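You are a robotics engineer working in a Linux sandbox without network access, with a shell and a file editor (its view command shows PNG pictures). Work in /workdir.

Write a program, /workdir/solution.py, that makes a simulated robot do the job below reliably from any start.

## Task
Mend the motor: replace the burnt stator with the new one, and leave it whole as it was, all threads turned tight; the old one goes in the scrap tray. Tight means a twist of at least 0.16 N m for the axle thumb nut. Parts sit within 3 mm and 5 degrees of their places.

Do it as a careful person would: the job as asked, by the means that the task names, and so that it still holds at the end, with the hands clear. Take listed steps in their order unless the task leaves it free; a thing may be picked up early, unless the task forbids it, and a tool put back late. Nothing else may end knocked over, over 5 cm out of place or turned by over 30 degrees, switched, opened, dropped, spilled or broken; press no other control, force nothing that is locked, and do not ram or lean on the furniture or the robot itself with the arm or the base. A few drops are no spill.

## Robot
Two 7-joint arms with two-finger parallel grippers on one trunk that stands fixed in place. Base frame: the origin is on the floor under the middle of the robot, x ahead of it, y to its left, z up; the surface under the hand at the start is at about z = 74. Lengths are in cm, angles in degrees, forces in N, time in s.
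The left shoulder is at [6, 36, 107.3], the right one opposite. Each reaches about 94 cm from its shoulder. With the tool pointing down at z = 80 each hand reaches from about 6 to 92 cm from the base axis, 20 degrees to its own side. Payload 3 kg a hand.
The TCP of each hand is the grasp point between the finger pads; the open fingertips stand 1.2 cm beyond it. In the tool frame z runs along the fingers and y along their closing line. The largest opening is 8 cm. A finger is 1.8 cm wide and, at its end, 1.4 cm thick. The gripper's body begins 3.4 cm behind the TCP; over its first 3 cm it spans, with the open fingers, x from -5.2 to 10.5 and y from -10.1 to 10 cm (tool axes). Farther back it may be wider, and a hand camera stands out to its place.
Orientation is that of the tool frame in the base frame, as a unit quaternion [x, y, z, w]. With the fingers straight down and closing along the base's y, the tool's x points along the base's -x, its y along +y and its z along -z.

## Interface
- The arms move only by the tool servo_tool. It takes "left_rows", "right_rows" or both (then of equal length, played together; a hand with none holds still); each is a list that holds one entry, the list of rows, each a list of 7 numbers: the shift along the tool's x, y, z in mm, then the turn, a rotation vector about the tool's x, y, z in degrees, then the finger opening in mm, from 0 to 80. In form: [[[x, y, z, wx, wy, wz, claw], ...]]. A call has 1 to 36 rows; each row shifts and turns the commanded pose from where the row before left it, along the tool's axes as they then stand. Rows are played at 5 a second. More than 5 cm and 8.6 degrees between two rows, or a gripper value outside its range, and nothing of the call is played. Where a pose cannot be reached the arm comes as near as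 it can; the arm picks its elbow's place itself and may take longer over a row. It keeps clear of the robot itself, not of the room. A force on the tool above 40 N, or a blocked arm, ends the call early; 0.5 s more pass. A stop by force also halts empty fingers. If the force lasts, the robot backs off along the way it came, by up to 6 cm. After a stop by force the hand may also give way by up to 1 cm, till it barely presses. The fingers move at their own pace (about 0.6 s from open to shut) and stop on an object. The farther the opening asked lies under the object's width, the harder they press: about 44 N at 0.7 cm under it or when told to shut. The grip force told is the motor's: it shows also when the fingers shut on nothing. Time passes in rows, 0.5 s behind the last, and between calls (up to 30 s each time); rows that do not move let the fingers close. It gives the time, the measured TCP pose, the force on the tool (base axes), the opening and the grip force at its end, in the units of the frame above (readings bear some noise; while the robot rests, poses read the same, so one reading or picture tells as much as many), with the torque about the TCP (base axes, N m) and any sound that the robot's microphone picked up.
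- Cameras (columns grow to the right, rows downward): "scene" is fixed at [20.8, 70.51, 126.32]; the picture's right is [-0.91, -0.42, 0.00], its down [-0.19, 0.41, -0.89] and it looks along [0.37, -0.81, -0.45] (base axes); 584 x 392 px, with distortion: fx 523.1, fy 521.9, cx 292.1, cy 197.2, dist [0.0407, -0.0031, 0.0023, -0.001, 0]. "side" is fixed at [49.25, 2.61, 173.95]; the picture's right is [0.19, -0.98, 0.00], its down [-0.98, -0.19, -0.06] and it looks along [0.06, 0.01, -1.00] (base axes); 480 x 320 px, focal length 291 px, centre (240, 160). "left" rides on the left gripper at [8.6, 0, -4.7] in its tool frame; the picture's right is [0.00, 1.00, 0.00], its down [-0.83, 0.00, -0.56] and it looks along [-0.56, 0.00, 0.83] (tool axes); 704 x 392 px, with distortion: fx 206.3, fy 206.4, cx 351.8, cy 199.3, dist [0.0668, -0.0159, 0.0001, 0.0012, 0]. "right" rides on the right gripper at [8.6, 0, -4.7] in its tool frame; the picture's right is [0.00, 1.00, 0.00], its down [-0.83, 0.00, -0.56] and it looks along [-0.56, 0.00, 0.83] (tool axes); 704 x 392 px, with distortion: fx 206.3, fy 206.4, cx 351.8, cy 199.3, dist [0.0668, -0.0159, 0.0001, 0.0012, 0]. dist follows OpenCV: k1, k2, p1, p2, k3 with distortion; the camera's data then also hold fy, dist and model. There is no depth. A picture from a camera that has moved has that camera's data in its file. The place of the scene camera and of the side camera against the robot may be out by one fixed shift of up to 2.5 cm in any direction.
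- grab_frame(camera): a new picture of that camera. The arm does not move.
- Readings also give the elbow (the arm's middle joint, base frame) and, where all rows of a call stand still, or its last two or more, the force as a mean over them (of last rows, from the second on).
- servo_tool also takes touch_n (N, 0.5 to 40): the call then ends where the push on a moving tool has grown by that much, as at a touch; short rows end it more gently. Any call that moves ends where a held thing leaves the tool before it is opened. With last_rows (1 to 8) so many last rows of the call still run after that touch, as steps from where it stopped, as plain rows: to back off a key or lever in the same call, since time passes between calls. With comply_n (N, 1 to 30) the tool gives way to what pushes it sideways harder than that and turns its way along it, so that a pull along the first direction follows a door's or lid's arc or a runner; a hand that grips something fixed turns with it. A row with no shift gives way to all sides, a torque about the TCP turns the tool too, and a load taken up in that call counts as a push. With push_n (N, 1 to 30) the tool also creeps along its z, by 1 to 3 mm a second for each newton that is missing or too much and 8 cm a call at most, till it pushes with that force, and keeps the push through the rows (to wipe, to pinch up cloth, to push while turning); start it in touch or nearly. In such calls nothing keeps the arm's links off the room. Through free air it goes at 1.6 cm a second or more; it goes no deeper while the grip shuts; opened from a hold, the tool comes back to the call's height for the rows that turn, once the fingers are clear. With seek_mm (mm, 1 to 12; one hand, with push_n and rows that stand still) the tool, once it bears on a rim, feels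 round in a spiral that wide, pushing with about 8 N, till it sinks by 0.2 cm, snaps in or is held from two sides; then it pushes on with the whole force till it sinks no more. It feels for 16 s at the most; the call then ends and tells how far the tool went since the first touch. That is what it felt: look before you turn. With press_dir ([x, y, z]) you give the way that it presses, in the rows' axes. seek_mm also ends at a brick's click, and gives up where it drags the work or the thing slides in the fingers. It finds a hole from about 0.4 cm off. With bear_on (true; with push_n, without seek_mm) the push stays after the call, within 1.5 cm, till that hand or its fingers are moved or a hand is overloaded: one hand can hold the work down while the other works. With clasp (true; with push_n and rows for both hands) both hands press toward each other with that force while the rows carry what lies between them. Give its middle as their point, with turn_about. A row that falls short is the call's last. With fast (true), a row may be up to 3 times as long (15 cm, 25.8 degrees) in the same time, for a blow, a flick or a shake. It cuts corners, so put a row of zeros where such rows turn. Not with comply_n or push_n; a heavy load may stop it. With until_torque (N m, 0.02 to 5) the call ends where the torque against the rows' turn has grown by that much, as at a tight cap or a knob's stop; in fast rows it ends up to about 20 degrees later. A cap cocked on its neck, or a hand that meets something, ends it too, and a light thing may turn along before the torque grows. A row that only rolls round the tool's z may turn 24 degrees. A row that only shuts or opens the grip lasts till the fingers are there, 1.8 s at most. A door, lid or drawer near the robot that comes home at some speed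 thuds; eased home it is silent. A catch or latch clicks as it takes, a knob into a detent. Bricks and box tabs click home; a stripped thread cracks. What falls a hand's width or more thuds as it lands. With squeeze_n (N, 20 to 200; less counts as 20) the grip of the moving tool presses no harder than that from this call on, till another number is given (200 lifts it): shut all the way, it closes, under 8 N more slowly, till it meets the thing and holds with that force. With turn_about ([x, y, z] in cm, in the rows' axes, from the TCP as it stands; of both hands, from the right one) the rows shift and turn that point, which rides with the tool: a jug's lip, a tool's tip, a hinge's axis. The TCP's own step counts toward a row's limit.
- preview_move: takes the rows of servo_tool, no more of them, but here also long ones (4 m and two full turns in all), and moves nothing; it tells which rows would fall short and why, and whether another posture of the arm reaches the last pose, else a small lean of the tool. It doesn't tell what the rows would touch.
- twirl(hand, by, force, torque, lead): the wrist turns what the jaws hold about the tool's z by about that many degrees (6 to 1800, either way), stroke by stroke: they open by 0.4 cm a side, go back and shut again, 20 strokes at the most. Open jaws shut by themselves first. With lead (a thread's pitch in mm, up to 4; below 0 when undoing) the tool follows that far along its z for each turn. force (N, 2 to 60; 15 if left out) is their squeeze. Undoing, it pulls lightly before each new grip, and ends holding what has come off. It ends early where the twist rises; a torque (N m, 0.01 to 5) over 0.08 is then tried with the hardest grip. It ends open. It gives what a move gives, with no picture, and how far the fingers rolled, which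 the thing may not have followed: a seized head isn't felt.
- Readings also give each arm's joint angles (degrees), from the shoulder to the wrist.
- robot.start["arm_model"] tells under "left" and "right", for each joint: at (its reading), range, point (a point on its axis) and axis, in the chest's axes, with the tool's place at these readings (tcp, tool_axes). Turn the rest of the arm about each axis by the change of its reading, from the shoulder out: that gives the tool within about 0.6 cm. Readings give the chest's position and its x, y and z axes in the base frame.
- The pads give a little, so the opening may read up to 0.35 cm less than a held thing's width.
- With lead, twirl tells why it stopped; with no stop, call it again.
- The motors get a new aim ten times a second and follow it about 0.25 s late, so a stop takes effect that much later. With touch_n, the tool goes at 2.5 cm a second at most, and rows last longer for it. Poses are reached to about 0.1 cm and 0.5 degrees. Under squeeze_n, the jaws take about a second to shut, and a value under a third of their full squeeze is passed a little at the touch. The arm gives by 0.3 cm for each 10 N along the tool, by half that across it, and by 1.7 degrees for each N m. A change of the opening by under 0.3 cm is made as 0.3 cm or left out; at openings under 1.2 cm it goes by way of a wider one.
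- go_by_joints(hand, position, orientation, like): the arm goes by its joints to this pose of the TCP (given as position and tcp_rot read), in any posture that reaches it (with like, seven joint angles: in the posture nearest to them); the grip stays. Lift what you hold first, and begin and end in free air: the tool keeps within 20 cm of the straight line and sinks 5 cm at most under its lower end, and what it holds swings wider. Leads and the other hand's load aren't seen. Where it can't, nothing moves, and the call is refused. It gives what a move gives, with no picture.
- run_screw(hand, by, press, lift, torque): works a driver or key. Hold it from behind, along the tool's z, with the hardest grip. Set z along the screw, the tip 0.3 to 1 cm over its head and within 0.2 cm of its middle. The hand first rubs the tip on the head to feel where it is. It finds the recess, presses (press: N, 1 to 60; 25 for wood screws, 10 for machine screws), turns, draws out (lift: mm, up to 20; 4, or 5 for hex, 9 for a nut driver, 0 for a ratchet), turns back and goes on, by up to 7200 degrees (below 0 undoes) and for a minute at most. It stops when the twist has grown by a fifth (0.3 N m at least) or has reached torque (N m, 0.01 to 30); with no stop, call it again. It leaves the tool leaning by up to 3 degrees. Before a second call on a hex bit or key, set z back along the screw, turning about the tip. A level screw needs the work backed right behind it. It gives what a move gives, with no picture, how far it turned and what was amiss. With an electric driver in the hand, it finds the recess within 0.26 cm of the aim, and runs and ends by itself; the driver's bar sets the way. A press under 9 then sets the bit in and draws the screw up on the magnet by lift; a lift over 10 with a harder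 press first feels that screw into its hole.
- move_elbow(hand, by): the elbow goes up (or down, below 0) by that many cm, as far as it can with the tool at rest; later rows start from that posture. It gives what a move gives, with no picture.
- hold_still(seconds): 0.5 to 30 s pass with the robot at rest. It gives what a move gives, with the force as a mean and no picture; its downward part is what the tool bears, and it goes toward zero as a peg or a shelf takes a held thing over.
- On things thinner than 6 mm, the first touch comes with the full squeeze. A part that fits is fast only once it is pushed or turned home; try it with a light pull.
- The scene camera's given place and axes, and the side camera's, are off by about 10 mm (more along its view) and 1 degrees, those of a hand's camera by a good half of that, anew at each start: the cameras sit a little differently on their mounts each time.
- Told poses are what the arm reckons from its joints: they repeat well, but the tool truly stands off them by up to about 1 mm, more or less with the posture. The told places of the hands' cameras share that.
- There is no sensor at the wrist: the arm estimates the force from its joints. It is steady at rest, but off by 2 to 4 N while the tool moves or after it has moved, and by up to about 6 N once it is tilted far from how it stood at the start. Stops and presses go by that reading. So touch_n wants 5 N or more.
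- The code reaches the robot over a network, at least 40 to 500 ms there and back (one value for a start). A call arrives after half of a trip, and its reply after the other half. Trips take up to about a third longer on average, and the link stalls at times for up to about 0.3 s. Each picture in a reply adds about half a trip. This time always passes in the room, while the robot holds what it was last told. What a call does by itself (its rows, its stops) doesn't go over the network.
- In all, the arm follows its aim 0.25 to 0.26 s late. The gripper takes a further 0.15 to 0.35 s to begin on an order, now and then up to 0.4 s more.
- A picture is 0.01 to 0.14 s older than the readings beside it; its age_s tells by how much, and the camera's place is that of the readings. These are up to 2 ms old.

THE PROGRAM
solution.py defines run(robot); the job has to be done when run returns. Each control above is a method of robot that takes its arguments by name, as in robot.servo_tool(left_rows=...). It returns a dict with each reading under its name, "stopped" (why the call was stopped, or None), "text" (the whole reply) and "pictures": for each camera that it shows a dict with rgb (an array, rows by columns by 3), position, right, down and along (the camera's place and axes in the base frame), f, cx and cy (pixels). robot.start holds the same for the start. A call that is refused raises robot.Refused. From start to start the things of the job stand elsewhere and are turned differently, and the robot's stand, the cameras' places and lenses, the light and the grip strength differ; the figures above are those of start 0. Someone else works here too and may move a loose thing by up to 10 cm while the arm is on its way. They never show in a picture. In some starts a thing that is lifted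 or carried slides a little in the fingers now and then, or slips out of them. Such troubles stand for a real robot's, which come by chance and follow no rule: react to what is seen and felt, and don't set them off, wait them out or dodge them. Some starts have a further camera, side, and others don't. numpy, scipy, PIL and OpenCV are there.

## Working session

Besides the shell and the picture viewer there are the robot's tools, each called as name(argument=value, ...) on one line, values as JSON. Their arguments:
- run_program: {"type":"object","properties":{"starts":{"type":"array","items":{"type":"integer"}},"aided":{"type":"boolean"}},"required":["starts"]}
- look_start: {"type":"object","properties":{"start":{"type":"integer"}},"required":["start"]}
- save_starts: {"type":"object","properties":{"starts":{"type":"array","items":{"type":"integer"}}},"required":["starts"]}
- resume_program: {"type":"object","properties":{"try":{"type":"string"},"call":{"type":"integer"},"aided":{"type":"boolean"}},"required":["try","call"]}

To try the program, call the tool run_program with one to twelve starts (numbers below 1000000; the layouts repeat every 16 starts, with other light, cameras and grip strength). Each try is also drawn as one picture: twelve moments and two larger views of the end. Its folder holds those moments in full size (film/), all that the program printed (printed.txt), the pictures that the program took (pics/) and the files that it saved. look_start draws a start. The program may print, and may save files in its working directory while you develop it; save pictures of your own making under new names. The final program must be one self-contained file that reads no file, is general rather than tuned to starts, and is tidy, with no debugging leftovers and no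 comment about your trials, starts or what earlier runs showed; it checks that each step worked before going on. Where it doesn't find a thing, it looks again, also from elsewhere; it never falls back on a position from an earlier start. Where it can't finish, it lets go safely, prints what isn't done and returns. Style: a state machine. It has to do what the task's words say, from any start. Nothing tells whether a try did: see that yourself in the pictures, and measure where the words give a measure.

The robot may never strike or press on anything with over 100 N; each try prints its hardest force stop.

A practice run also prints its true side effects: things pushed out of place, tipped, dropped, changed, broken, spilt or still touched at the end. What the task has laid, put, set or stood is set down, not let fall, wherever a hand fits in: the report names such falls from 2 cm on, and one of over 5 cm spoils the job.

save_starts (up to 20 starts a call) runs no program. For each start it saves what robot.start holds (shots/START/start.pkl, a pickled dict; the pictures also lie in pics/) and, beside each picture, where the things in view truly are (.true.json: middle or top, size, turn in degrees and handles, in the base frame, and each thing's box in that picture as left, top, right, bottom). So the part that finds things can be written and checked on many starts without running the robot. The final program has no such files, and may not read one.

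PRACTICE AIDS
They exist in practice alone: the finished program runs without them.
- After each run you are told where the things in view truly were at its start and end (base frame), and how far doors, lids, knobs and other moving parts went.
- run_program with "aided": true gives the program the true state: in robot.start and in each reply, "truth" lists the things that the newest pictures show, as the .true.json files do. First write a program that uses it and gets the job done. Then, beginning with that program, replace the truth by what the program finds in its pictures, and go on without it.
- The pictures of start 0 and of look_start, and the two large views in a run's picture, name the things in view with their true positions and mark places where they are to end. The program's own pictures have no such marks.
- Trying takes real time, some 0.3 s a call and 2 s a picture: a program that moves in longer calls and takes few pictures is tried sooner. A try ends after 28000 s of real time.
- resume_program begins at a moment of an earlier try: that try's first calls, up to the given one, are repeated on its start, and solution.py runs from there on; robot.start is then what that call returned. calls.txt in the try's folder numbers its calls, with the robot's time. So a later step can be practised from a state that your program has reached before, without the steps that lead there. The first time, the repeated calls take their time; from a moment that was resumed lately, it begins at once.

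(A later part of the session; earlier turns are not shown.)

run_program(starts=[16,19,23,34,36,30], aided=true)

```text
start 16: the program ran to its end; ended at 852 s after 442 calls; force stops 0; side effects: none; picture: runs/023_start16/film.png
truly, at the start (base frame, cm): new stator middle [47.9, -11.1, 74.7], turned 106.0 degrees; brass collar middle [65.5, -1.0, 81.5], turned -90.0 degrees; motor bell middle [65.5, -1.0, 79.9], turned -90.0 degrees; axle thumb nut middle [65.5, -1.0, 82.6], turned -90.0 degrees; burnt stator middle [65.5, -1.0, 79.5], turned -90.0 degrees; scrap tray top [67.0, 23.0, 74.4], turned -90.0 degrees; scrap tray middle [67.0, 23.0, 75.5], turned -90.0 degrees
truly, at the end (base frame, cm): new stator middle [65.5, -1.0, 79.5], turned -91.0 degrees; brass collar middle [65.5, -1.0, 81.5], turned -90.0 degrees; motor bell middle [65.5, -1.0, 79.9], turned -89.0 degrees; axle thumb nut middle [65.5, -1.0, 82.6], turned -9.0 degrees; burnt stator middle [67.3, 23.1, 75.1], turned -61.0 degrees; scrap tray top [67.0, 23.0, 74.4], turned -90.0 degrees
END calls 442 t 852 cpu 25

start 19: the program ran to its end; ended at 7806 s after 4043 calls; force stops 0; side effects: none; picture: runs/023_start19/film.png
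truly, at the start (base frame, cm): new stator middle [70.8, -28.1, 74.7], turned 105.0 degrees; brass collar middle [65.5, -11.0, 81.5], turned -90.0 degrees; motor bell middle [65.5, -11.0, 79.9], turned -90.0 degrees; axle thumb nut middle [65.5, -11.0, 82.6], turned -90.0 degrees; burnt stator middle [65.5, -11.0, 79.5], turned -90.0 degrees; scrap tray top [67.0, 13.0, 74.4], turned -90.0 degrees; scrap tray middle [67.0, 13.0, 75.5], turned -90.0 degrees
truly, at the end (base frame, cm): new stator middle [70.8, -28.1, 74.7], turned 105.0 degrees; brass collar middle [77.5, -9.1, 74.4], turned -142.0 degrees; motor bell middle [46.7, -26.5, 76.9], turned -91.0 degrees; axle thumb nut middle [51.4, -11.1, 74.6], turned 158.0 degrees; burnt stator middle [65.5, -11.0, 79.5], turned -90.0 degrees; scrap tray top [67.0, 13.0, 74.4], turned -90.0 degrees
NOT DONE:
END calls 4042 t 7806 cpu 1140

start 23: the program ran to its end; ended at 681 s after 384 calls; force stops 0; side effects: none; picture: runs/023_start23/film.png
truly, at the start (base frame, cm): new stator middle [65.2, -14.4, 74.7], turned -60.0 degrees; brass collar middle [75.5, -1.0, 81.5], turned -90.0 degrees; motor bell middle [75.5, -1.0, 79.9], turned -90.0 degrees; axle thumb nut middle [75.5, -1.0, 82.6], turned -90.0 degrees; burnt stator middle [75.5, -1.0, 79.5], turned -90.0 degrees; scrap tray top [77.0, 23.0, 74.4], turned -90.0 degrees; scrap tray middle [77.0, 23.0, 75.5], turned -90.0 degrees
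truly, at the end (base frame, cm): new stator middle [75.5, -1.0, 79.5], turned -90.0 degrees; brass collar middle [75.5, -1.1, 81.5], turned 20.0 degrees; motor bell middle [75.5, -1.0, 79.9], turned -91.0 degrees; axle thumb nut middle [75.5, -1.0, 82.6], turned -80.0 degrees; burnt stator middle [77.4, 22.7, 75.1], turned -8.0 degrees; scrap tray top [77.0, 23.0, 74.4], turned -90.0 degrees
END calls 384 t 681 cpu 20

start 34: the program ran to its end; ended at 2155 s after 1315 calls; force stops 0; side effects: none; picture: runs/023_start34/film.png
truly, at the start (base frame, cm): new stator middle [61.5, -16.5, 74.7], turned 129.0 degrees; brass collar middle [70.5, -16.0, 81.5], turned -90.0 degrees; motor bell middle [70.5, -16.0, 79.9], turned -90.0 degrees; axle thumb nut middle [70.5, -16.0, 82.6], turned -90.0 degrees; burnt stator middle [70.5, -16.0, 79.5], turned -90.0 degrees; scrap tray top [72.0, 8.0, 74.4], turned -90.0 degrees; scrap tray middle [72.0, 8.0, 75.5], turned -90.0 degrees
truly, at the end (base frame, cm): new stator middle [70.5, -16.0, 79.5], turned -90.0 degrees; brass collar middle [70.5, -16.0, 81.5], turned 0.0 degrees; motor bell middle [70.5, -16.0, 79.9], turned 31.0 degrees; axle thumb nut middle [70.5, -16.0, 82.6], turned 10.0 degrees; burnt stator middle [70.3, 7.9, 75.1], turned 172.0 degrees; scrap tray top [72.0, 8.0, 74.4], turned -90.0 degrees
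END calls 1315 t 2155 cpu 193

start 36: the program crashed; ended at 1362 s after 781 calls; force stops 0; side effects: none; picture: runs/023_start36/film.png
truly, at the start (base frame, cm): new stator middle [62.0, 1.8, 74.7], turned 91.0 degrees; brass collar middle [65.5, -11.0, 81.5], turned -90.0 degrees; motor bell middle [65.5, -11.0, 79.9], turned -90.0 degrees; axle thumb nut middle [65.5, -11.0, 82.6], turned -90.0 degrees; burnt stator middle [65.5, -11.0, 79.5], turned -90.0 degrees; scrap tray top [67.0, 13.0, 74.4], turned -90.0 degrees; scrap tray middle [67.0, 13.0, 75.5], turned -90.0 degrees; leaflet middle [84.2, -21.7, 87.3], turned -88.0 degrees
truly, at the end (base frame, cm): new stator middle [62.0, 1.8, 74.7], turned 91.0 degrees; brass collar middle [65.5, -11.0, 81.5], turned -90.0 degrees; motor bell middle [65.5, -11.0, 79.9], turned -90.0 degrees; axle thumb nut middle [47.9, -9.0, 75.3], turned 90.0 degrees; burnt stator middle [65.5, -11.0, 79.5], turned -90.0 degrees; scrap tray top [67.0, 13.0, 74.4], turned -90.0 degrees; leaflet middle [84.2, -21.7, 87.3], turned -88.0 degrees
Traceback (most recent call last):
  File "solution.py", line 1631, in run
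    _J['job'].work()
    ~~~~~~~~~~~~~~^^
  File "solution.py", line 936, in work
    state = state()
  File "solution.py", line 1593, in g
    return f(self)
  File "solution.py", line 1025, in find
    part.frame = bench.identify(part, self.look_round(place, place[2] - bench.table + 7), place)
                 ~~~~~~~~~~~~~~^^^^^^^^^^^^^^^^^^^^^^^^^^^^^^^^^^^^^^^^^^^^^^^^^^^^^^^^^^^^^^^^^
  File "solution.py", line 1585, in g
    r = f(self, *a, **k); after(self, r, *a, **k); return r
  File "solution.py", line 879, in identify
    frame, square = None, self.spot(part, views, place, 2)
                          ~~~~~~~~~^^^^^^^^^^^^^^^^^^^^^^^
  File "solution.py", line 1585, in g
    r = f(self, *a, **k); after(self, r, *a, **k); return r
  File "solution.py", line 854, in spot
    for score, frame in search(views, part.marks, np.array([*middle[:2], floor]), reach, 0.2, (yaw,),
                        ~~~~~~^^^^^^^^^^^^^^^^^^^^^^^^^^^^^^^^^^^^^^^^^^^^^^^^^^^^^^^^^^^^^^^^^^^^^^^
  File "solution.py", line 402, in search
    score += weight / len(points) * layer(colour, level)[rim + i:rim + i + size, rim + j:rim + j + size]
                                    ~~~~~~~~~~~~~~~~~~~~^^^^^^^^^^^^^^^^^^^^^^^^^^^^^^^^^^^^^^^^^^^^^^^^
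IndexError: invalid index to scalar variable.

start 30: the program ran to its end; ended at 1410 s after 750 calls; force stops 1, the hardest at 40 N; side effects: none; picture: runs/023_start30/film.png
truly, at the start (base frame, cm): new stator middle [68.3, -17.2, 74.7], turned 171.0 degrees; brass collar middle [75.5, -11.0, 81.5], turned -90.0 degrees; motor bell middle [75.5, -11.0, 79.9], turned -90.0 degrees; axle thumb nut middle [75.5, -11.0, 82.6], turned -90.0 degrees; burnt stator middle [75.5, -11.0, 79.5], turned -90.0 degrees; scrap tray top [77.0, 13.0, 74.4], turned -90.0 degrees; scrap tray middle [77.0, 13.0, 75.5], turned -90.0 degrees
truly, at the end (base frame, cm): new stator middle [75.5, -11.0, 79.5], turned -90.0 degrees; brass collar middle [75.5, -11.0, 81.5], turned 157.0 degrees; motor bell middle [75.5, -11.0, 79.9], turned -88.0 degrees; axle thumb nut middle [75.5, -11.0, 82.6], turned -57.0 degrees; burnt stator middle [77.3, 12.9, 75.1], turned -61.0 degrees; scrap tray top [77.0, 13.0, 74.4], turned -90.0 degrees
END calls 750 t 1410 cpu 85
```

```bash
cd /workdir; cat > dev/lg.sh <<'E'
#!/bin/bash
grep -v "step M\|   spot\|   tray\|   press\|threaded\|resists\|   elbow\|turn stopped\|   load\|   stand" runs/$1/log.txt | sed 's/  */ /g; s/array//g' | cut -c1-${2:-150}
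E
chmod +x dev/lg.sh; dev/lg.sh 023_start36 | head -70; echo ======; dev/lg.sh 023_start19 | head -90
```

```text
[0 t0] survey 
[4 t4] measure 
[21 t40] find new stator
 identify v030 new stator at [61.89 1.94 75.3 ] -> [61.95 1.83 74. ] y1.0 t0 T ([62.0, 1.8], 74.0, 91.0, 0)
[30 t54] unscrew thumb nut
TOSS thumb nut flip
 parking [ 51.45 -10.96 75.38 0. -0.06] 4.52
Setback in 'unscrew' (thumb nut): tossed
[91 t179] recover thumb nut
[92 t180] find thumb nut
 identify v101 thumb nut at [49.77 -9.75 74.9 ] -> [49.64 -9.86 75.29] y-116.6 t179 T ([49.7, -9.9], 74.0, 102.0, 180)
[101 t193] pick thumb nut
 grasp [ 49.65 -9.85 75.65 -4.06 -30. ] 4.533105537258731 right
[107 t207] park thumb nut
 parking [48.49 -8.97 75.72 0. 48. ] 4.52
[114 t222] find thumb nut
 identify v125 thumb nut at [64.37 -4.49 78.5 ] -> [65.01 -2.48 78.4 ] y44.0 t94 T ([47.9, -9.0], 73.5, 90.0, 90)
[125 t239] pick thumb nut
 grasp [ 65.01 -3.13 79.94 96.47 -18. ] 4.660497695106966 right
Setback in 'pick' (thumb nut): it is not between the fingers
[133 t254] recover thumb nut
[134 t256] find thumb nut
 identify v145 thumb nut at [65.31 -3.98 78.5 ] -> [65.56 -2.74 78.62] y120.1 t123 T ([47.9, -9.0], 73.5, 90.0, 90)
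[145 t271] pick thumb nut
 grasp [65.56 -3.28 78.81 82.57 -6. ] 4.659347263689767 right
Setback in 'pick' (thumb nut): it is not between the fingers
[153 t284] recover thumb nut
[155 t288] find thumb nut
 identify v166 thumb nut at [65.26 -4.24 78.5 ] -> [65.06 -2.43 78.26] y46.4 t93 T ([47.9, -9.0], 73.5, 90.0, 90)
[166 t302] pick thumb nut
 grasp [ 65.06 -3.08 79.27 83.92 -12. ] 4.642424870849421 right
Setback in 'pick' (thumb nut): it is not between the fingers
[171 t312] recover thumb nut
[172 t314] find thumb nut
 identify v183 thumb nut at [65.36 -4.23 78.5 ] -> [65.4 -4.06 77.93] y81.1 t54 T ([47.9, -9.0], 73.5, 90.0, 90)
[183 t329] pick thumb nut
 grasp [65.38 -3.53 78.87 88.62 27. ] 4.580341884761966 right
Setback in 'pick' (thumb nut): it is not between the fingers
[188 t339] recover thumb nut
[190 t343] find thumb nut
 identify v201 thumb nut at [65.4 -4.36 78.5 ] -> [65.71 -3.54 77.89] y92.4 t120 T ([47.9, -9.0], 73.5, 90.0, 90)
[201 t358] pick thumb nut
 grasp [65.71 -4.1 78.11 84.89 -9. ] 4.603184052295905 right
Setback in 'pick' (thumb nut): it is not between the fingers
[207 t369] recover thumb nut
[209 t372] find thumb nut
 identify v220 thumb nut at [ 62.41 -14.34 75.3 ] -> None T ([47.9, -9.0], 73.5, 90.0, 90)
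 identify v226 thumb nut at [65.41 -4.14 78.5 ] -> [65.79 -4.53 76.83] y97.7 t56 T ([47.9, -9.0], 73.5, 90.0, 90)
[226 t397] pick thumb nut
 grasp [65.75 -3.99 77.75 90.17 39. ] 4.598492636891951 right
Setback in 'pick' (thumb nut): it is not between the fingers
[233 t413] recover thumb nut
[235 t417] find thumb nut
 identify v245 thumb nut at [ 62.19 -14.13 75.7 ] -> None T ([47.9, -9.0], 73.5, 90.0, 90)
 identify v250 thumb nut at [ 63.39 -14.43 80.1 ] -> None T ([47.9, -9.0], 73.5, 90.0, 90)
 identify v256 thumb nut at [65.19 -4.23 78.5 ] -> [65.41 -5.01 78.34] y46.2 t84 T ([47.9, -9.0], 73.5, 90.0, 90)
[256 t449] pick thumb nut
 grasp [65.42 -4.36 78.95 83.73 48. ] 4.628954782149592 right
Setback in 'pick' (thumb nut): it is not between the fingers
[264 t463] recover thumb nut
[266 t467] find thumb nut
 identify v277 thumb nut at [65.11 -4.11 78.5 ] -> [65.45 -2.77 78.7 ] y76.2 t123 T ([47.9, -9.0], 73.5, 90.0, 90)
[277 t482] pick thumb nut
 grasp [65.46 -3.31 79.3 83.66 0. ] 4.639300291910835 right
Setback in 'pick' (thumb nut): it is not between the fingers
[282 t493] recover thumb nut
[283 t495] find thumb nut
 identify v294 thumb nut at [65.15 -4.27 78.5 ] -> [65.08 -5. 78.43] y13.3 t87 T ([47.9, -9.0], 73.5, 90.0, 90)
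[294 t509] pick thumb nut
 grasp [65.09 -4.35 79.56 95.83 48. ] 4.651055339330471 right
======
[0 t0] survey 
[4 t3] measure 
[21 t37] find new stator
 identify v032 new stator at [ 70.52 -27.57 75.67] -> [ 70.72 -28.12 73.97] y14.4 t0 T ([70.8, -28.1], 74.0, 105.0, 0)
[32 t54] unscrew thumb nut
[85 t154] park thumb nut
 parking [ 51.44 -11.07 75.37 0. 0.1 ] 4.52
[93 t169] pick collar
 grasp [ 65.42 -11.07 82.37 22.44 0. ] 3.62 right
TOSS collar flip
 parking [ 77.35 -11.03 75.38 -30. -0.31] 3.62
Setback in 'pick' (collar): row 1 steps farther than a row can; nothing moved
[104 t188] recover collar
Setback in 'recover' (collar): the arm fell short of its pose
[105 t190] recover collar
[106 t191] park collar
 parking [ 77.35 -9.03 75.38 -30. -0.31] 3.62
[113 t205] pick bell
 grasp [ 65.42 -11.07 80.37 14.94 0. ] 7.6 right
 [122] ['heard: pop']
TOSS bell flip
 parking [ 49.31 -23.08 75.64 0. 0.08] 7.6
Setback in 'pick' (bell): tossed
[128 t234] recover bell
[129 t235] find bell
 identify v142 bell at [ 48.2 -27.88 74.87] -> [ 48.09 -27.83 76.31] y171.7 t177 T ([48.1, -27.8], 74.0, -156.0, 180)
[142 t254] pick bell
 grasp [ 48.03 -27.82 75.71 -3.28 -30. ] 7.617242099800261 right
Setback in 'pick' (bell): the arm fell short of its pose
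[145 t262] recover bell
[146 t264] find bell
 identify v160 bell at [ 48.09 -27.83 75.27] -> [ 47.96 -27.82 76.29] y-178.2 t177 T ([48.1, -27.8], 74.0, -156.0, 180)
[160 t287] pick bell
 grasp [ 48.02 -27.83 75.69 -3.18 48. ] 7.61714316687703 right
[166 t303] park bell
 parking [ 46.85 -27.06 77.17 0. -28. ] 7.6
[173 t317] find bell
 identify v188 bell at [ 48.4 -26.45 76.07] -> None T ([46.7, -26.5], 72.9, -91.0, 90)
Setback in 'find' (bell): the arm fell short of its pose
[196 t357] recover bell
[197 t358] find bell
 identify v215 bell at [ 48.4 -26.45 76.07] -> None T ([46.7, -26.5], 72.9, -91.0, 90)
 identify v222 bell at [ 46.6 -27.05 77.27] -> None T ([46.7, -26.5], 72.9, -91.0, 90)
 identify v232 bell at [63.92 5.43 78.07] -> None T ([46.7, -26.5], 72.9, -91.0, 90)
 identify v237 bell at [69.92 7.83 75.27] -> None T ([46.7, -26.5], 72.9, -91.0, 90)
 identify v242 bell at [69.32 5.73 77.67] -> None T ([46.7, -26.5], 72.9, -91.0, 90)
 identify v252 bell at [64.02 0.03 80.87] -> None T ([46.7, -26.5], 72.9, -91.0, 90)
 identify v257 bell at [60.12 6.63 77.67] -> None T ([46.7, -26.5], 72.9, -91.0, 90)
 identify v262 bell at [59.52 7.83 79.27] -> None T ([46.7, -26.5], 72.9, -91.0, 90)
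 identify v278 bell at [ 46.52 -26.47 75.27] -> None T ([46.7, -26.5], 72.9, -91.0, 90)
 identify v283 bell at [ 65.42 -14.47 83.67] -> None T ([46.7, -26.5], 72.9, -91.0, 90)
 identify v293 bell at [63.62 8.53 76.47] -> None T ([46.7, -26.5], 72.9, -91.0, 90)
 identify v298 bell at [63.62 17.23 76.87] -> None T ([46.7, -26.5], 72.9, -91.0, 90)
 identify v315 bell at [70.22 17.23 76.87] -> None T ([46.7, -26.5], 72.9, -91.0, 90)
 identify v336 bell at [64.02 17.23 74.87] -> None T ([46.7, -26.5], 72.9, -91.0, 90)
 identify v341 bell at [61.92 9.43 77.67] -> None T ([46.7, -26.5], 72.9, -91.0, 90)
 identify v345 bell at [61.02 16.93 77.67] -> None T ([46.7, -26.5], 72.9, -91.0, 90)
 identify v369 bell at [64.82 10.23 78.07] -> None T ([46.7, -26.5], 72.9, -91.0, 90)
 identify v374 bell at [70.22 9.03 77.27] -> None T ([46.7, -26.5], 72.9, -91.0, 90)
 identify v381 bell at [70.22 17.13 74.87] -> None T ([46.7, -26.5], 72.9, -91.0, 90)
Setback in 'find' (bell): it is not to be found
[389 t719] recover bell
[390 t720] find bell
 identify v403 bell at [ 48.4 -26.45 76.07] -> None T ([46.7, -26.5], 72.9, -91.0, 90)
 identify v410 bell at [ 46.6 -27.05 77.27] -> None T ([46.7, -26.5], 72.9, -91.0, 90)
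 identify v421 bell at [63.92 5.43 78.07] -> None T ([46.7, -26.5], 72.9, -91.0, 90)
 identify v426 bell at [69.92 7.83 75.27] -> None T ([46.7, -26.5], 72.9, -91.0, 90)
 identify v431 bell at [69.32 5.73 77.67] -> None T ([46.7, -26.5], 72.9, -91.0, 90)
 identify v441 bell at [64.02 0.03 80.87] -> None T ([46.7, -26.5], 72.9, -91.0, 90)
 identify v446 bell at [60.12 6.63 77.67] -> None T ([46.7, -26.5], 72.9, -91.0, 90)
 identify v451 bell at [59.52 7.83 79.27] -> None T ([46.7, -26.5], 72.9, -91.0, 90)
 identify v465 bell at [ 46.52 -26.47 75.27] -> None T ([46.7, -26.5], 72.9, -91.0, 90)
 identify v472 bell at [ 46.52 -24.67 76.87] -> None T ([46.7, -26.5], 72.9, -91.0, 90)
 identify v477 bell at [ 65.42 -14.17 83.67] -> None T ([46.7, -26.5], 72.9, -91.0, 90)
 identify v487 bell at [63.62 8.53 76.47] -> None T ([46.7, -26.5], 72.9, -91.0, 90)
 identify v491 bell at [63.62 17.23 76.47] -> None T ([46.7, -26.5], 72.9, -91.0, 90)
 identify v501 bell at [69.92 16.93 77.27] -> None T ([46.7, -26.5], 72.9, -91.0, 90)
 identify v523 bell at [61.32 17.23 77.27] -> None T ([46.7, -26.5], 72.9, -91.0, 90)
 identify v528 bell at [61.92 9.43 77.67] -> None T ([46.7, -26.5], 72.9, -91.0, 90)
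 identify v533 bell at [64.32 10.93 79.67] -> None T ([46.7, -26.5], 72.9, -91.0, 90)
 identify v557 bell at [64.52 9.93 77.67] -> None T ([46.7, -26.5], 72.9, -91.0, 90)
 identify v564 bell at [70.22 17.43 75.27] -> None T ([46.7, -26.5], 72.9, -91.0, 90)
 identify v569 bell at [64.82 16.53 78.07] -> None T ([46.7, -26.5], 72.9, -91.0, 90)
Setback in 'find' (bell): it is not to be found
[577 t1082] recover bell
[578 t1083] find bell
 identify v591 bell at [ 48.4 -26.45 76.07] -> None T ([46.7, -26.5], 72.9, -91.0, 90)
 identify v598 bell at [ 46.6 -27.05 77.27] -> None T ([46.7, -26.5], 72.9, -91.0, 90)
 identify v609 bell at [63.92 5.73 77.67] -> None T ([46.7, -26.5], 72.9, -91.0, 90)
 identify v614 bell at [69.92 7.83 75.27] -> None T ([46.7, -26.5], 72.9, -91.0, 90)
```

```bash
cd /workdir; for s in 16 23 30; do echo == $s; dev/lg.sh 023_start$s 125| grep -v "recover\|find \| park \| pick \|survey\|measure\|parking"; done; echo == 34;  dev/lg.sh 023_start34 125| grep -v "recover\|find \| park \| pick \|survey\|measure\|parking" | grep -v "> None" | head -60
```

```text
== 16
 identify v030 new stator at [ 47.82 -11.28 74.9 ] -> [ 47.93 -11.19 74. ] y16.0 t0 T ([47.9, -11.1], 74.0, 106.0, 0)
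[30 t56] unscrew thumb nut
TOSS thumb nut stand
Setback in 'unscrew' (thumb nut): tossed
 identify v098 thumb nut at [ 66.21 -14.58 74.9 ] -> [ 66.09 -14.68 75.24] y-113.5 t179 T ([66.1, -14.6], 74.0, -69.0, 180)
 grasp [ 66.09 -14.67 75.58 -46. -27. ] 4.544643722087983 right
 identify v123 thumb nut at [64.79 -6.53 78.5 ] -> None T ([63.9, -19.0], 73.5, -90.0, 90)
 identify v130 thumb nut at [ 63.59 -19.13 75.3 ] -> [ 64.55 -19.1 75.29] y-132.7 t89 T ([63.9, -19.0], 73.5, -90.0, 90)
 grasp [ 63.9 -19.09 75.86 -5.19 -30. ] 4.600636670621212 right
 identify v155 thumb nut at [ 63.92 -19.03 74.9 ] -> [ 63.82 -18.93 74. ] y0.1 t0 T ([63.8, -18.9], 74.0, -157.0, 0)
 grasp [ 65.52 -1.08 82.4 -22.41 0. ] 3.62 right
 grasp [ 65.52 -1.08 80.4 -14.91 0. ] 7.6 right
 [174] ['heard: pop']
TOSS bell stand
Setback in 'pick' (bell): tossed
 identify v188 bell at [65.74 -0.69 80.5 ] -> [66.12 -1.04 81.45] y9.8 t26 T ([65.6, -1.0], 80.2, -89.0, 26)
 grasp [ 65.62 -1.07 83.03 4.82 -24. ] 7.637740589421382 right
 grasp [65.52 -1.08 80.2 0.09 0. ] 6.6 left
[223 t441] scrap burnt stator
 grasp [ 47.93 -11.19 75.4 -74. 0. ] 6.6 right
TOSS new stator stand
Setback in 'pick' (new stator): tossed
 identify v262 new stator at [65.94 -1.08 80.1 ] -> [65.5 -1.08 79.49] y19.0 t22 T ([65.6, -1.2], 78.4, 105.0, 22)
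 grasp [ 65.67 -1.28 80.69 -51.02 18. ] 6.614877526275209 right
 grasp [ 49.51 -11.12 75.4 -53.92 0. ] 6.6 right
[286 t561] fit_on new stator
 grasp [ 49.58 -11.07 75.4 -59.84 0. ] 6.6 right
[304 t595] fit_on new stator
 grasp [51.5 10.86 75.7 10.56 0. ] 7.6 right
[320 t623] fit_on bell
 [329] stopped in row 1 (right hand): the force on the tool changed by as much as was asked; the commanded pose now l ['heard
 grasp [51.52 -1.07 75.4 0.08 0. ] 3.62 right
[343 t665] fit_on collar
 grasp [ 63.82 -18.93 75.4 -22.41 0. ] 4.52 right
[362 t696] fit_on thumb nut
[370 t710] start_thread thumb nut
[374 t716] screw_down thumb nut
[437 t838] inspect thumb nut
The motor is mended: new stator in, nut tight, burnt stator in the tray.
END calls 442 t 852 cpu 25
== 23
 identify v030 new stator at [ 65.22 -14.21 75.65] -> [ 65.1 -14.42 73.95] y-151.1 t0 T ([65.2, -14.4], 74.0, -60.0, 0)
[30 t51] unscrew thumb nut
 grasp [ 75.42 -1.01 82.35 -22.42 0. ] 3.62 right
TOSS collar stand
Setback in 'pick' (collar): tossed
 identify v109 collar at [62.05 2.4 74.85] -> [61.65 2.55 73.95] y0.1 t0 T ([61.7, 2.5], 74.0, 77.0, 0)
 grasp [ 75.42 -1.01 80.35 -14.92 0. ] 7.6 right
 [118] ['heard: pop']
 grasp [75.42 -1.01 80.15 0.08 0. ] 6.6 left
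TOSS burnt stator stand
Setback in 'pick' (burnt stator): tossed
 identify v157 burnt stator at [ 73.8 -15.54 75.25] -> [ 73.92 -15.97 73.95] y0.1 t0 T ([74.0, -16.0], 74.0, -86.0, 0)
 grasp [ 73.92 -15.97 75.35 -59.92 0. ] 6.6 right
Setback in 'park' (burnt stator): it slipped from the fingers
 identify v174 burnt stator at [ 56.19 -12.94 74.45] -> [ 55.95 -13.31 73.95] y0.1 t0 T ([56.0, -13.4], 74.0, -36.0, 0)
 grasp [ 55.95 -13.31 75.35 0.08 0. ] 6.6 left
[184 t345] scrap burnt stator
 grasp [ 65.1 -14.42 75.35 28.86 0. ] 6.6 right
 grasp [ 70.77 -17.19 75.35 0.83 0. ] 6.6 right
[207 t389] fit_on new stator
 grasp [59.47 13.01 75.65 0.14 0. ] 7.6 right
[223 t413] fit_on bell
 [232] stopped in row 4 (right hand): the force on the tool changed by as much as was asked; the commanded pose now l ['heard
 grasp [61.65 2.55 75.35 67.58 0. ] 3.62 right
[243 t447] fit_on collar
 grasp [ 59.34 -10.95 75.35 0.12 0. ] 3.62 right
[264 t476] fit_on collar
 grasp [ 59.46 -10.98 75.35 0.12 0. ] 3.62 right
[285 t507] fit_on collar
Setback in 'park' (collar): it slipped from the fingers
 identify v299 collar at [ 59.32 -10.94 74.85] -> [ 59.35 -10.92 73.95] y0.1 t0 T ([59.4, -10.9], 74.0, 20.0, 0)
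 grasp [ 59.35 -10.92 75.35 -22.42 0. ] 3.62 right
[306 t540] fit_on collar
 grasp [61.41 -1. 75.35 -0.15 0. ] 4.52 right
[325 t567] fit_on thumb nut
[331 t576] start_thread thumb nut
[335 t582] screw_down thumb nut
[379 t669] inspect thumb nut
The motor is mended: new stator in, nut tight, burnt stator in the tray.
END calls 384 t 681 cpu 20
== 30
 identify v033 new stator at [ 68.59 -17.01 75.3 ] -> [ 68.34 -17.15 74. ] y80.7 t0 T ([68.3, -17.2], 74.0, 171.0, 0)
[33 t64] unscrew thumb nut
 grasp [ 75.49 -11.01 82.4 22.5 0. ] 3.62 right
 grasp [ 75.49 -11.01 80.4 15. 0. ] 7.6 right
 [116] ['heard: pop']
Setback in 'park' (bell): it slipped from the fingers
 identify v128 bell at [67.18 -2.38 75.3 ] -> [67.29 -3.07 74. ] y25.7 t0 T ([67.3, -3.0], 74.0, -94.0, 0)
 grasp [ 75.49 -11.01 80.2 -0. 0. ] 6.6 right
 grasp [61.49 11. 75.4 -0.12 0. ] 6.6 left
TOSS burnt stator stand
Setback in 'pick' (burnt stator): the arm fell short of its pose
 grasp [55.54 4.97 75.4 -0.12 0. ] 6.6 left
[177 t354] scrap burnt stator
 grasp [ 68.34 -17.15 75.4 -9.3 0. ] 6.6 right
[197 t397] fit_on new stator
 grasp [67.29 -3.07 75.7 10.68 0. ] 7.6 right
[217 t431] fit_on bell
 [225] ['heard: snap']
 grasp [ 53.49 -13.04 75.4 -0.1 0. ] 3.62 right
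TOSS collar stand
Setback in 'pick' (collar): tossed
 identify v256 collar at [ 64.62 -25.07 74.9 ] -> [ 64.91 -24.75 74.77] y-71.6 t89 T ([64.5, -25.0], 73.7, 118.0, 90)
 grasp [ 64.51 -24.96 75.54 25.95 -27. ] 3.6557816764382105 right
 identify v284 collar at [ 63.96 -25.02 74.5 ] -> [ 63.76 -25.01 74. ] y-0.0 t0 T ([63.8, -25.0], 74.0, 157.0, 0)
 grasp [ 63.76 -25.01 75.4 22.5 0. ] 3.62 right
[290 t570] fit_on collar
 grasp [61.51 -7.1 75.4 -0.21 0. ] 4.52 right
TOSS thumb nut stand
 [318] ['heard: thud']
Setback in 'pick' (thumb nut): tossed
 identify v329 thumb nut at [75.01 -4.68 78.5 ] -> [75.4 -4.16 78.8 ] y98.3 t123 T ([57.4, -14.5], 73.5, -171.0, 90)
 grasp [75.4 -4.7 79.46 90.85 -9. ] 4.5322099524523445 right
Setback in 'pick' (thumb nut): it is not between the fingers
 identify v348 thumb nut at [75.4 -4.46 78.5 ] -> [75.1 -2.5 78.28] y41.5 t93 T ([57.4, -14.5], 73.5, -171.0, 90)
 grasp [ 75.1 -3.15 79.28 94.03 -12. ] 4.607820561500222 right
Setback in 'pick' (thumb nut): it is not between the fingers
 identify v365 thumb nut at [75.1 -4.3 78.5] -> [75.86 -2.73 78.52] y93.0 t126 T ([57.4, -14.5], 73.5, -171.0, 90)
 grasp [75.87 -3.25 79.1 85.45 0. ] 4.610041562551537 right
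Setback in 'pick' (thumb nut): it is not between the fingers
 identify v384 thumb nut at [75.26 -4.23 78.5 ] -> None T ([57.4, -14.5], 73.5, -171.0, 90)
 identify v389 thumb nut at [72.26 -7.53 75.7 ] -> None T ([57.4, -14.5], 73.5, -171.0, 90)
 identify v398 thumb nut at [ 72.26 -13.53 75.3 ] -> None T ([57.4, -14.5], 73.5, -171.0, 90)
 identify v412 thumb nut at [ 75.19 -15.21 78.5 ] -> None T ([57.4, -14.5], 73.5, -171.0, 90)
 identify v419 thumb nut at [ 73.39 -14.31 81.3 ] -> None T ([57.4, -14.5], 73.5, -171.0, 90)
 identify v424 thumb nut at [75.79 -6.21 79.7 ] -> [75.13 -5.15 78.34] y29.3 t78 T ([57.4, -14.5], 73.5, -171.0, 90)
 grasp [ 75.14 -4.51 79.57 -98.15 -30. ] 4.658253019340931 left
Setback in 'pick' (thumb nut): it is not between the fingers
 identify v443 thumb nut at [75.43 -3.95 79.3 ] -> [75.66 -4.58 78.67] y-71.3 t122 T ([57.4, -14.5], 73.5, -171.0, 90)
 grasp [75.67 -4.02 79.38 86.24 15. ] 4.570356586972549 right
Setback in 'pick' (thumb nut): it is not between the fingers
 identify v466 thumb nut at [ 73.26 -14.48 80.1 ] -> None T ([57.4, -14.5], 73.5, -171.0, 90)
 identify v473 thumb nut at [ 72.36 -14.18 75.3 ] -> None T ([57.4, -14.5], 73.5, -171.0, 90)
 identify v479 thumb nut at [75.36 -4.28 78.5 ] -> None T ([57.4, -14.5], 73.5, -171.0, 90)
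 identify v493 thumb nut at [ 75.19 -15.21 78.5 ] -> None T ([57.4, -14.5], 73.5, -171.0, 90)
 identify v500 thumb nut at [ 73.69 -13.71 82.1 ] -> None T ([57.4, -14.5], 73.5, -171.0, 90)
 identify v511 thumb nut at [73.49 -5.01 78.9 ] -> [75.04 -4.13 78.76] y62.5 t124 T ([57.4, -14.5], 73.5, -171.0, 90)
 grasp [75.04 -4.67 79.38 85.03 3. ] 4.607874316227631 right
Setback in 'pick' (thumb nut): it is not between the fingers
 identify v528 thumb nut at [75.64 -4.43 78.5 ] -> None T ([57.4, -14.5], 73.5, -171.0, 90)
 identify v537 thumb nut at [ 72.34 -14.63 75.3 ] -> None T ([57.4, -14.5], 73.5, -171.0, 90)
 identify v544 thumb nut at [ 73.24 -14.03 80.9 ] -> None T ([57.4, -14.5], 73.5, -171.0, 90)
 identify v558 thumb nut at [ 75.19 -15.21 78.5 ] -> None T ([57.4, -14.5], 73.5, -171.0, 90)
 identify v564 thumb nut at [ 72.19 -12.21 75.3 ] -> None T ([57.4, -14.5], 73.5, -171.0, 90)
 identify v574 thumb nut at [44.09 7.59 75.7 ] -> None T ([57.4, -14.5], 73.5, -171.0, 90)
 identify v580 thumb nut at [73.49 -5.01 78.9 ] -> [74.87 -2.52 78.32] y142.0 t95 T ([57.4, -14.5], 73.5, -171.0, 90)
 grasp [ 74.86 -3.17 79.81 89.46 -15. ] 4.527026385226399 right
Setback in 'pick' (thumb nut): it is not between the fingers
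 identify v597 thumb nut at [75.17 -4.32 78.5 ] -> [75.09 -2.51 78.26] y145.7 t92 T ([57.4, -14.5], 73.5, -171.0, 90)
 grasp [ 75.09 -3.16 78.78 108.21 -9. ] 4.800190205548294 right
 [602] stopped in row 1 (right hand): the force on the tool passed its limit at 40 N (the readings are from after the 
Setback in 'pick' (thumb nut): it is not between the fingers
 identify v615 thumb nut at [75.09 -4.01 78.5 ] -> None T ([57.4, -14.5], 73.5, -171.0, 90)
 identify v620 thumb nut at [73.59 -4.61 79.7 ] -> None T ([57.4, -14.5], 73.5, -171.0, 90)
 identify v626 thumb nut at [72.39 -7.61 75.3 ] -> None T ([57.4, -14.5], 73.5, -171.0, 90)
 identify v640 thumb nut at [ 75.19 -15.21 78.5 ] -> None T ([57.4, -14.5], 73.5, -171.0, 90)
 identify v646 thumb nut at [ 72.19 -12.81 75.7 ] -> None T ([57.4, -14.5], 73.5, -171.0, 90)
 identify v653 thumb nut at [ 73.39 -14.31 81.3 ] -> None T ([57.4, -14.5], 73.5, -171.0, 90)
 identify v663 thumb nut at [44.09 7.59 75.7 ] -> None T ([57.4, -14.5], 73.5, -171.0, 90)
 identify v668 thumb nut at [ 57.89 -14.31 74.5 ] -> [ 57.45 -15.15 75.24] y-71.1 t92 T ([57.4, -14.5], 73.5, -171.0, 90)
 grasp [ 57.38 -14.5 75.78 -78.63 -30. ] 4.624665406267795 right
 identify v690 thumb nut at [ 57.98 -15.06 75.3 ] -> [ 58.01 -15.2 74. ] y-0.0 t0 T ([58.0, -15.2], 74.0, -155.0, 0)
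 grasp [ 58.01 -15.2 75.4 22.5 0. ] 4.52 right
[696 t1294] fit_on thumb nut
[701 t1302] start_thread thumb nut
[705 t1309] screw_down thumb nut
[745 t1397] inspect thumb nut
The motor is mended: new stator in, nut tight, burnt stator in the tray.
END calls 750 t 1410 cpu 85
== 34
 identify v031 new stator at [ 61.49 -16.64 75.3 ] -> [ 61.54 -16.54 74. ] y38.8 t0 T ([61.5, -16.5], 74.0, 129.0, 0)
[31 t50] unscrew thumb nut
TOSS thumb nut stand
Setback in 'unscrew' (thumb nut): tossed
 identify v103 thumb nut at [ 68.68 -17.8 82.1 ] -> [ 69.08 -17.41 81.1 ] y-107.7 t23 T ([68.9, -17.6], 80.3, -111.0, 24)
 grasp [ 68.9 -17.6 82.78 49.82 -21. ] 4.560463251593852 right
Setback in 'pick' (thumb nut): it slipped from the fingers
 identify v124 thumb nut at [ 68.82 -17.93 82.1 ] -> [ 69.06 -17.35 81.1 ] y118.5 t24 T ([68.9, -17.5], 80.3, -104.0, 24)
 grasp [ 68.88 -17.54 82.77 50.96 -21. ] 4.5523890606264725 right
Setback in 'park' (thumb nut): it slipped from the fingers
 identify v148 thumb nut at [ 59.9 -26.04 74.9 ] -> [ 59.95 -26.08 75.29] y-125.4 t179 T ([60.0, -26.0], 74.0, -23.0, 180)
 grasp [ 59.95 -26.07 75.65 -12.9 -30. ] 4.537021993049976 right
 identify v190 thumb nut at [ 68.37 -11.1 79.3 ] -> [70.08 -8.83 78.52] y65.4 t97 T ([58.7, -29.8], 73.5, -90.0, 90)
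 grasp [ 70.09 -9.48 79.54 72.93 -27. ] 4.797046833563475 right
Setback in 'pick' (thumb nut): it is not between the fingers
 identify v257 thumb nut at [ 68.19 -10.34 79.3 ] -> [ 69.8 -10.11 78.26] y121.9 t80 T ([58.7, -29.8], 73.5, -90.0, 90)
 grasp [ 69.81 -9.47 80.03 -80.6 -30. ] 4.709788158072152 right
Setback in 'pick' (thumb nut): it is not between the fingers
 identify v308 thumb nut at [ 70.49 -11.54 80.9 ] -> [ 70.11 -10.55 78.08] y76.5 t53 T ([58.7, -29.8], 73.5, -90.0, 90)
 grasp [ 70.12 -10.03 79.51 -81.04 -12. ] 4.679592367895943 right
Setback in 'pick' (thumb nut): it is not between the fingers
 identify v328 thumb nut at [70.41 -9.05 78.5 ] -> [ 70.17 -10.06 78.28] y53.5 t84 T ([58.7, -29.8], 73.5, -90.0, 90)
 grasp [70.18 -9.41 79.42 91. 48. ] 4.564705626923668 right
Setback in 'pick' (thumb nut): it is not between the fingers
 identify v346 thumb nut at [70.77 -9.16 78.9 ] -> [70.81 -7.91 78.82] y98.6 t125 T ([58.7, -29.8], 73.5, -90.0, 90)
 grasp [70.78 -8.44 79.41 91.09 0. ] 4.597504158796235 right
Setback in 'pick' (thumb nut): it is not between the fingers
 identify v400 thumb nut at [ 70.79 -10.94 79.7 ] -> [70.22 -8.87 78.68] y28.0 t96 T ([58.7, -29.8], 73.5, -90.0, 90)
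 grasp [ 70.22 -9.51 79.71 110.5 -30. ] 4.812903062257918 right
Setback in 'pick' (thumb nut): it is not between the fingers
 identify v457 thumb nut at [ 70.19 -11.54 80.9 ] -> [ 70.15 -10.54 78.02] y80.8 t53 T ([58.7, -29.8], 73.5, -90.0, 90)
 grasp [ 70.16 -10.03 79.51 88.33 27. ] 4.5346139848950955 right
Setback in 'pick' (thumb nut): it is not between the fingers
 identify v532 thumb nut at [ 68.19 -10.34 79.3 ] -> [ 69.77 -10.1 78.29] y108.2 t80 T ([58.7, -29.8], 73.5, -90.0, 90)
 grasp [69.78 -9.46 80.02 85.73 48. ] 4.591794609518258 right
Setback in 'pick' (thumb nut): it is not between the fingers
 identify v578 thumb nut at [ 70.19 -11.54 80.9 ] -> [ 70.09 -10.55 78.07] y87.2 t53 T ([58.7, -29.8], 73.5, -90.0, 90)
 grasp [ 70.1 -10.03 79.01 79.69 33. ] 4.657541039628876 right
Setback in 'pick' (thumb nut): it is not between the fingers
 identify v628 thumb nut at [ 70.49 -11.54 80.1 ] -> [ 70.21 -10.52 77.99] y102.5 t51 T ([58.7, -29.8], 73.5, -90.0, 90)
 grasp [ 70.22 -10.02 79.38 -84.96 -3. ] 4.612862616949801 right
Setback in 'pick' (thumb nut): it is not between the fingers
 identify v648 thumb nut at [70.81 -9.02 78.5 ] -> [70.78 -9.1 78.62] y75.5 t121 T ([58.7, -29.8], 73.5, -90.0, 90)
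 grasp [ 70.79 -9.66 79.35 83.03 -15. ] 4.651942455460292 right
Setback in 'pick' (thumb nut): it is not between the fingers
 identify v707 thumb nut at [ 70.49 -11.54 80.9 ] -> [ 70.97 -10.57 78.13] y90.2 t53 T ([58.7, -29.8], 73.5, -90.0, 90)
 grasp [ 70.96 -10.05 79.63 -82.26 -30. ] 4.640223913557763 right
Setback in 'pick' (thumb nut): it is not between the fingers
 identify v762 thumb nut at [ 70.49 -11.54 80.9 ] -> [ 70.89 -10.57 78.14] y84.9 t53 T ([58.7, -29.8], 73.5, -90.0, 90)
 grasp [ 70.9 -10.05 79.63 92.43 27. ] 4.565976791668602 right
Setback in 'pick' (thumb nut): it is not between the fingers
 identify v779 thumb nut at [70.29 -9.07 78.5 ] -> [ 70.15 -10.06 78.29] y16.7 t85 T ([58.7, -29.8], 73.5, -90.0, 90)
 grasp [ 70.16 -9.41 79.45 -80.82 -30. ] 4.707642849667968 right
Setback in 'pick' (thumb nut): it is not between the fingers
 identify v830 thumb nut at [ 70.49 -11.54 80.9 ] -> [70.38 -9.3 78.97] y118.5 t124 T ([58.7, -29.8], 73.5, -90.0, 90)
 grasp [70.4 -9.84 79.16 96.03 0. ] 4.59567430250506 right
Setback in 'pick' (thumb nut): it is not between the fingers
 identify v928 thumb nut at [ 58.19 -29.64 75.7 ] -> [ 59.31 -29.78 75.3 ] y80.2 t91 T ([58.7, -29.8], 73.5, -90.0, 90)
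 grasp [ 58.66 -29.77 75.83 -2.32 -30. ] 4.559196313585417 right
 identify v953 thumb nut at [ 58.93 -30. 74.9 ] -> [ 58.86 -30.01 74. ] y-0.0 t0 T ([58.9, -30.0], 74.0, -157.0, 0)
```

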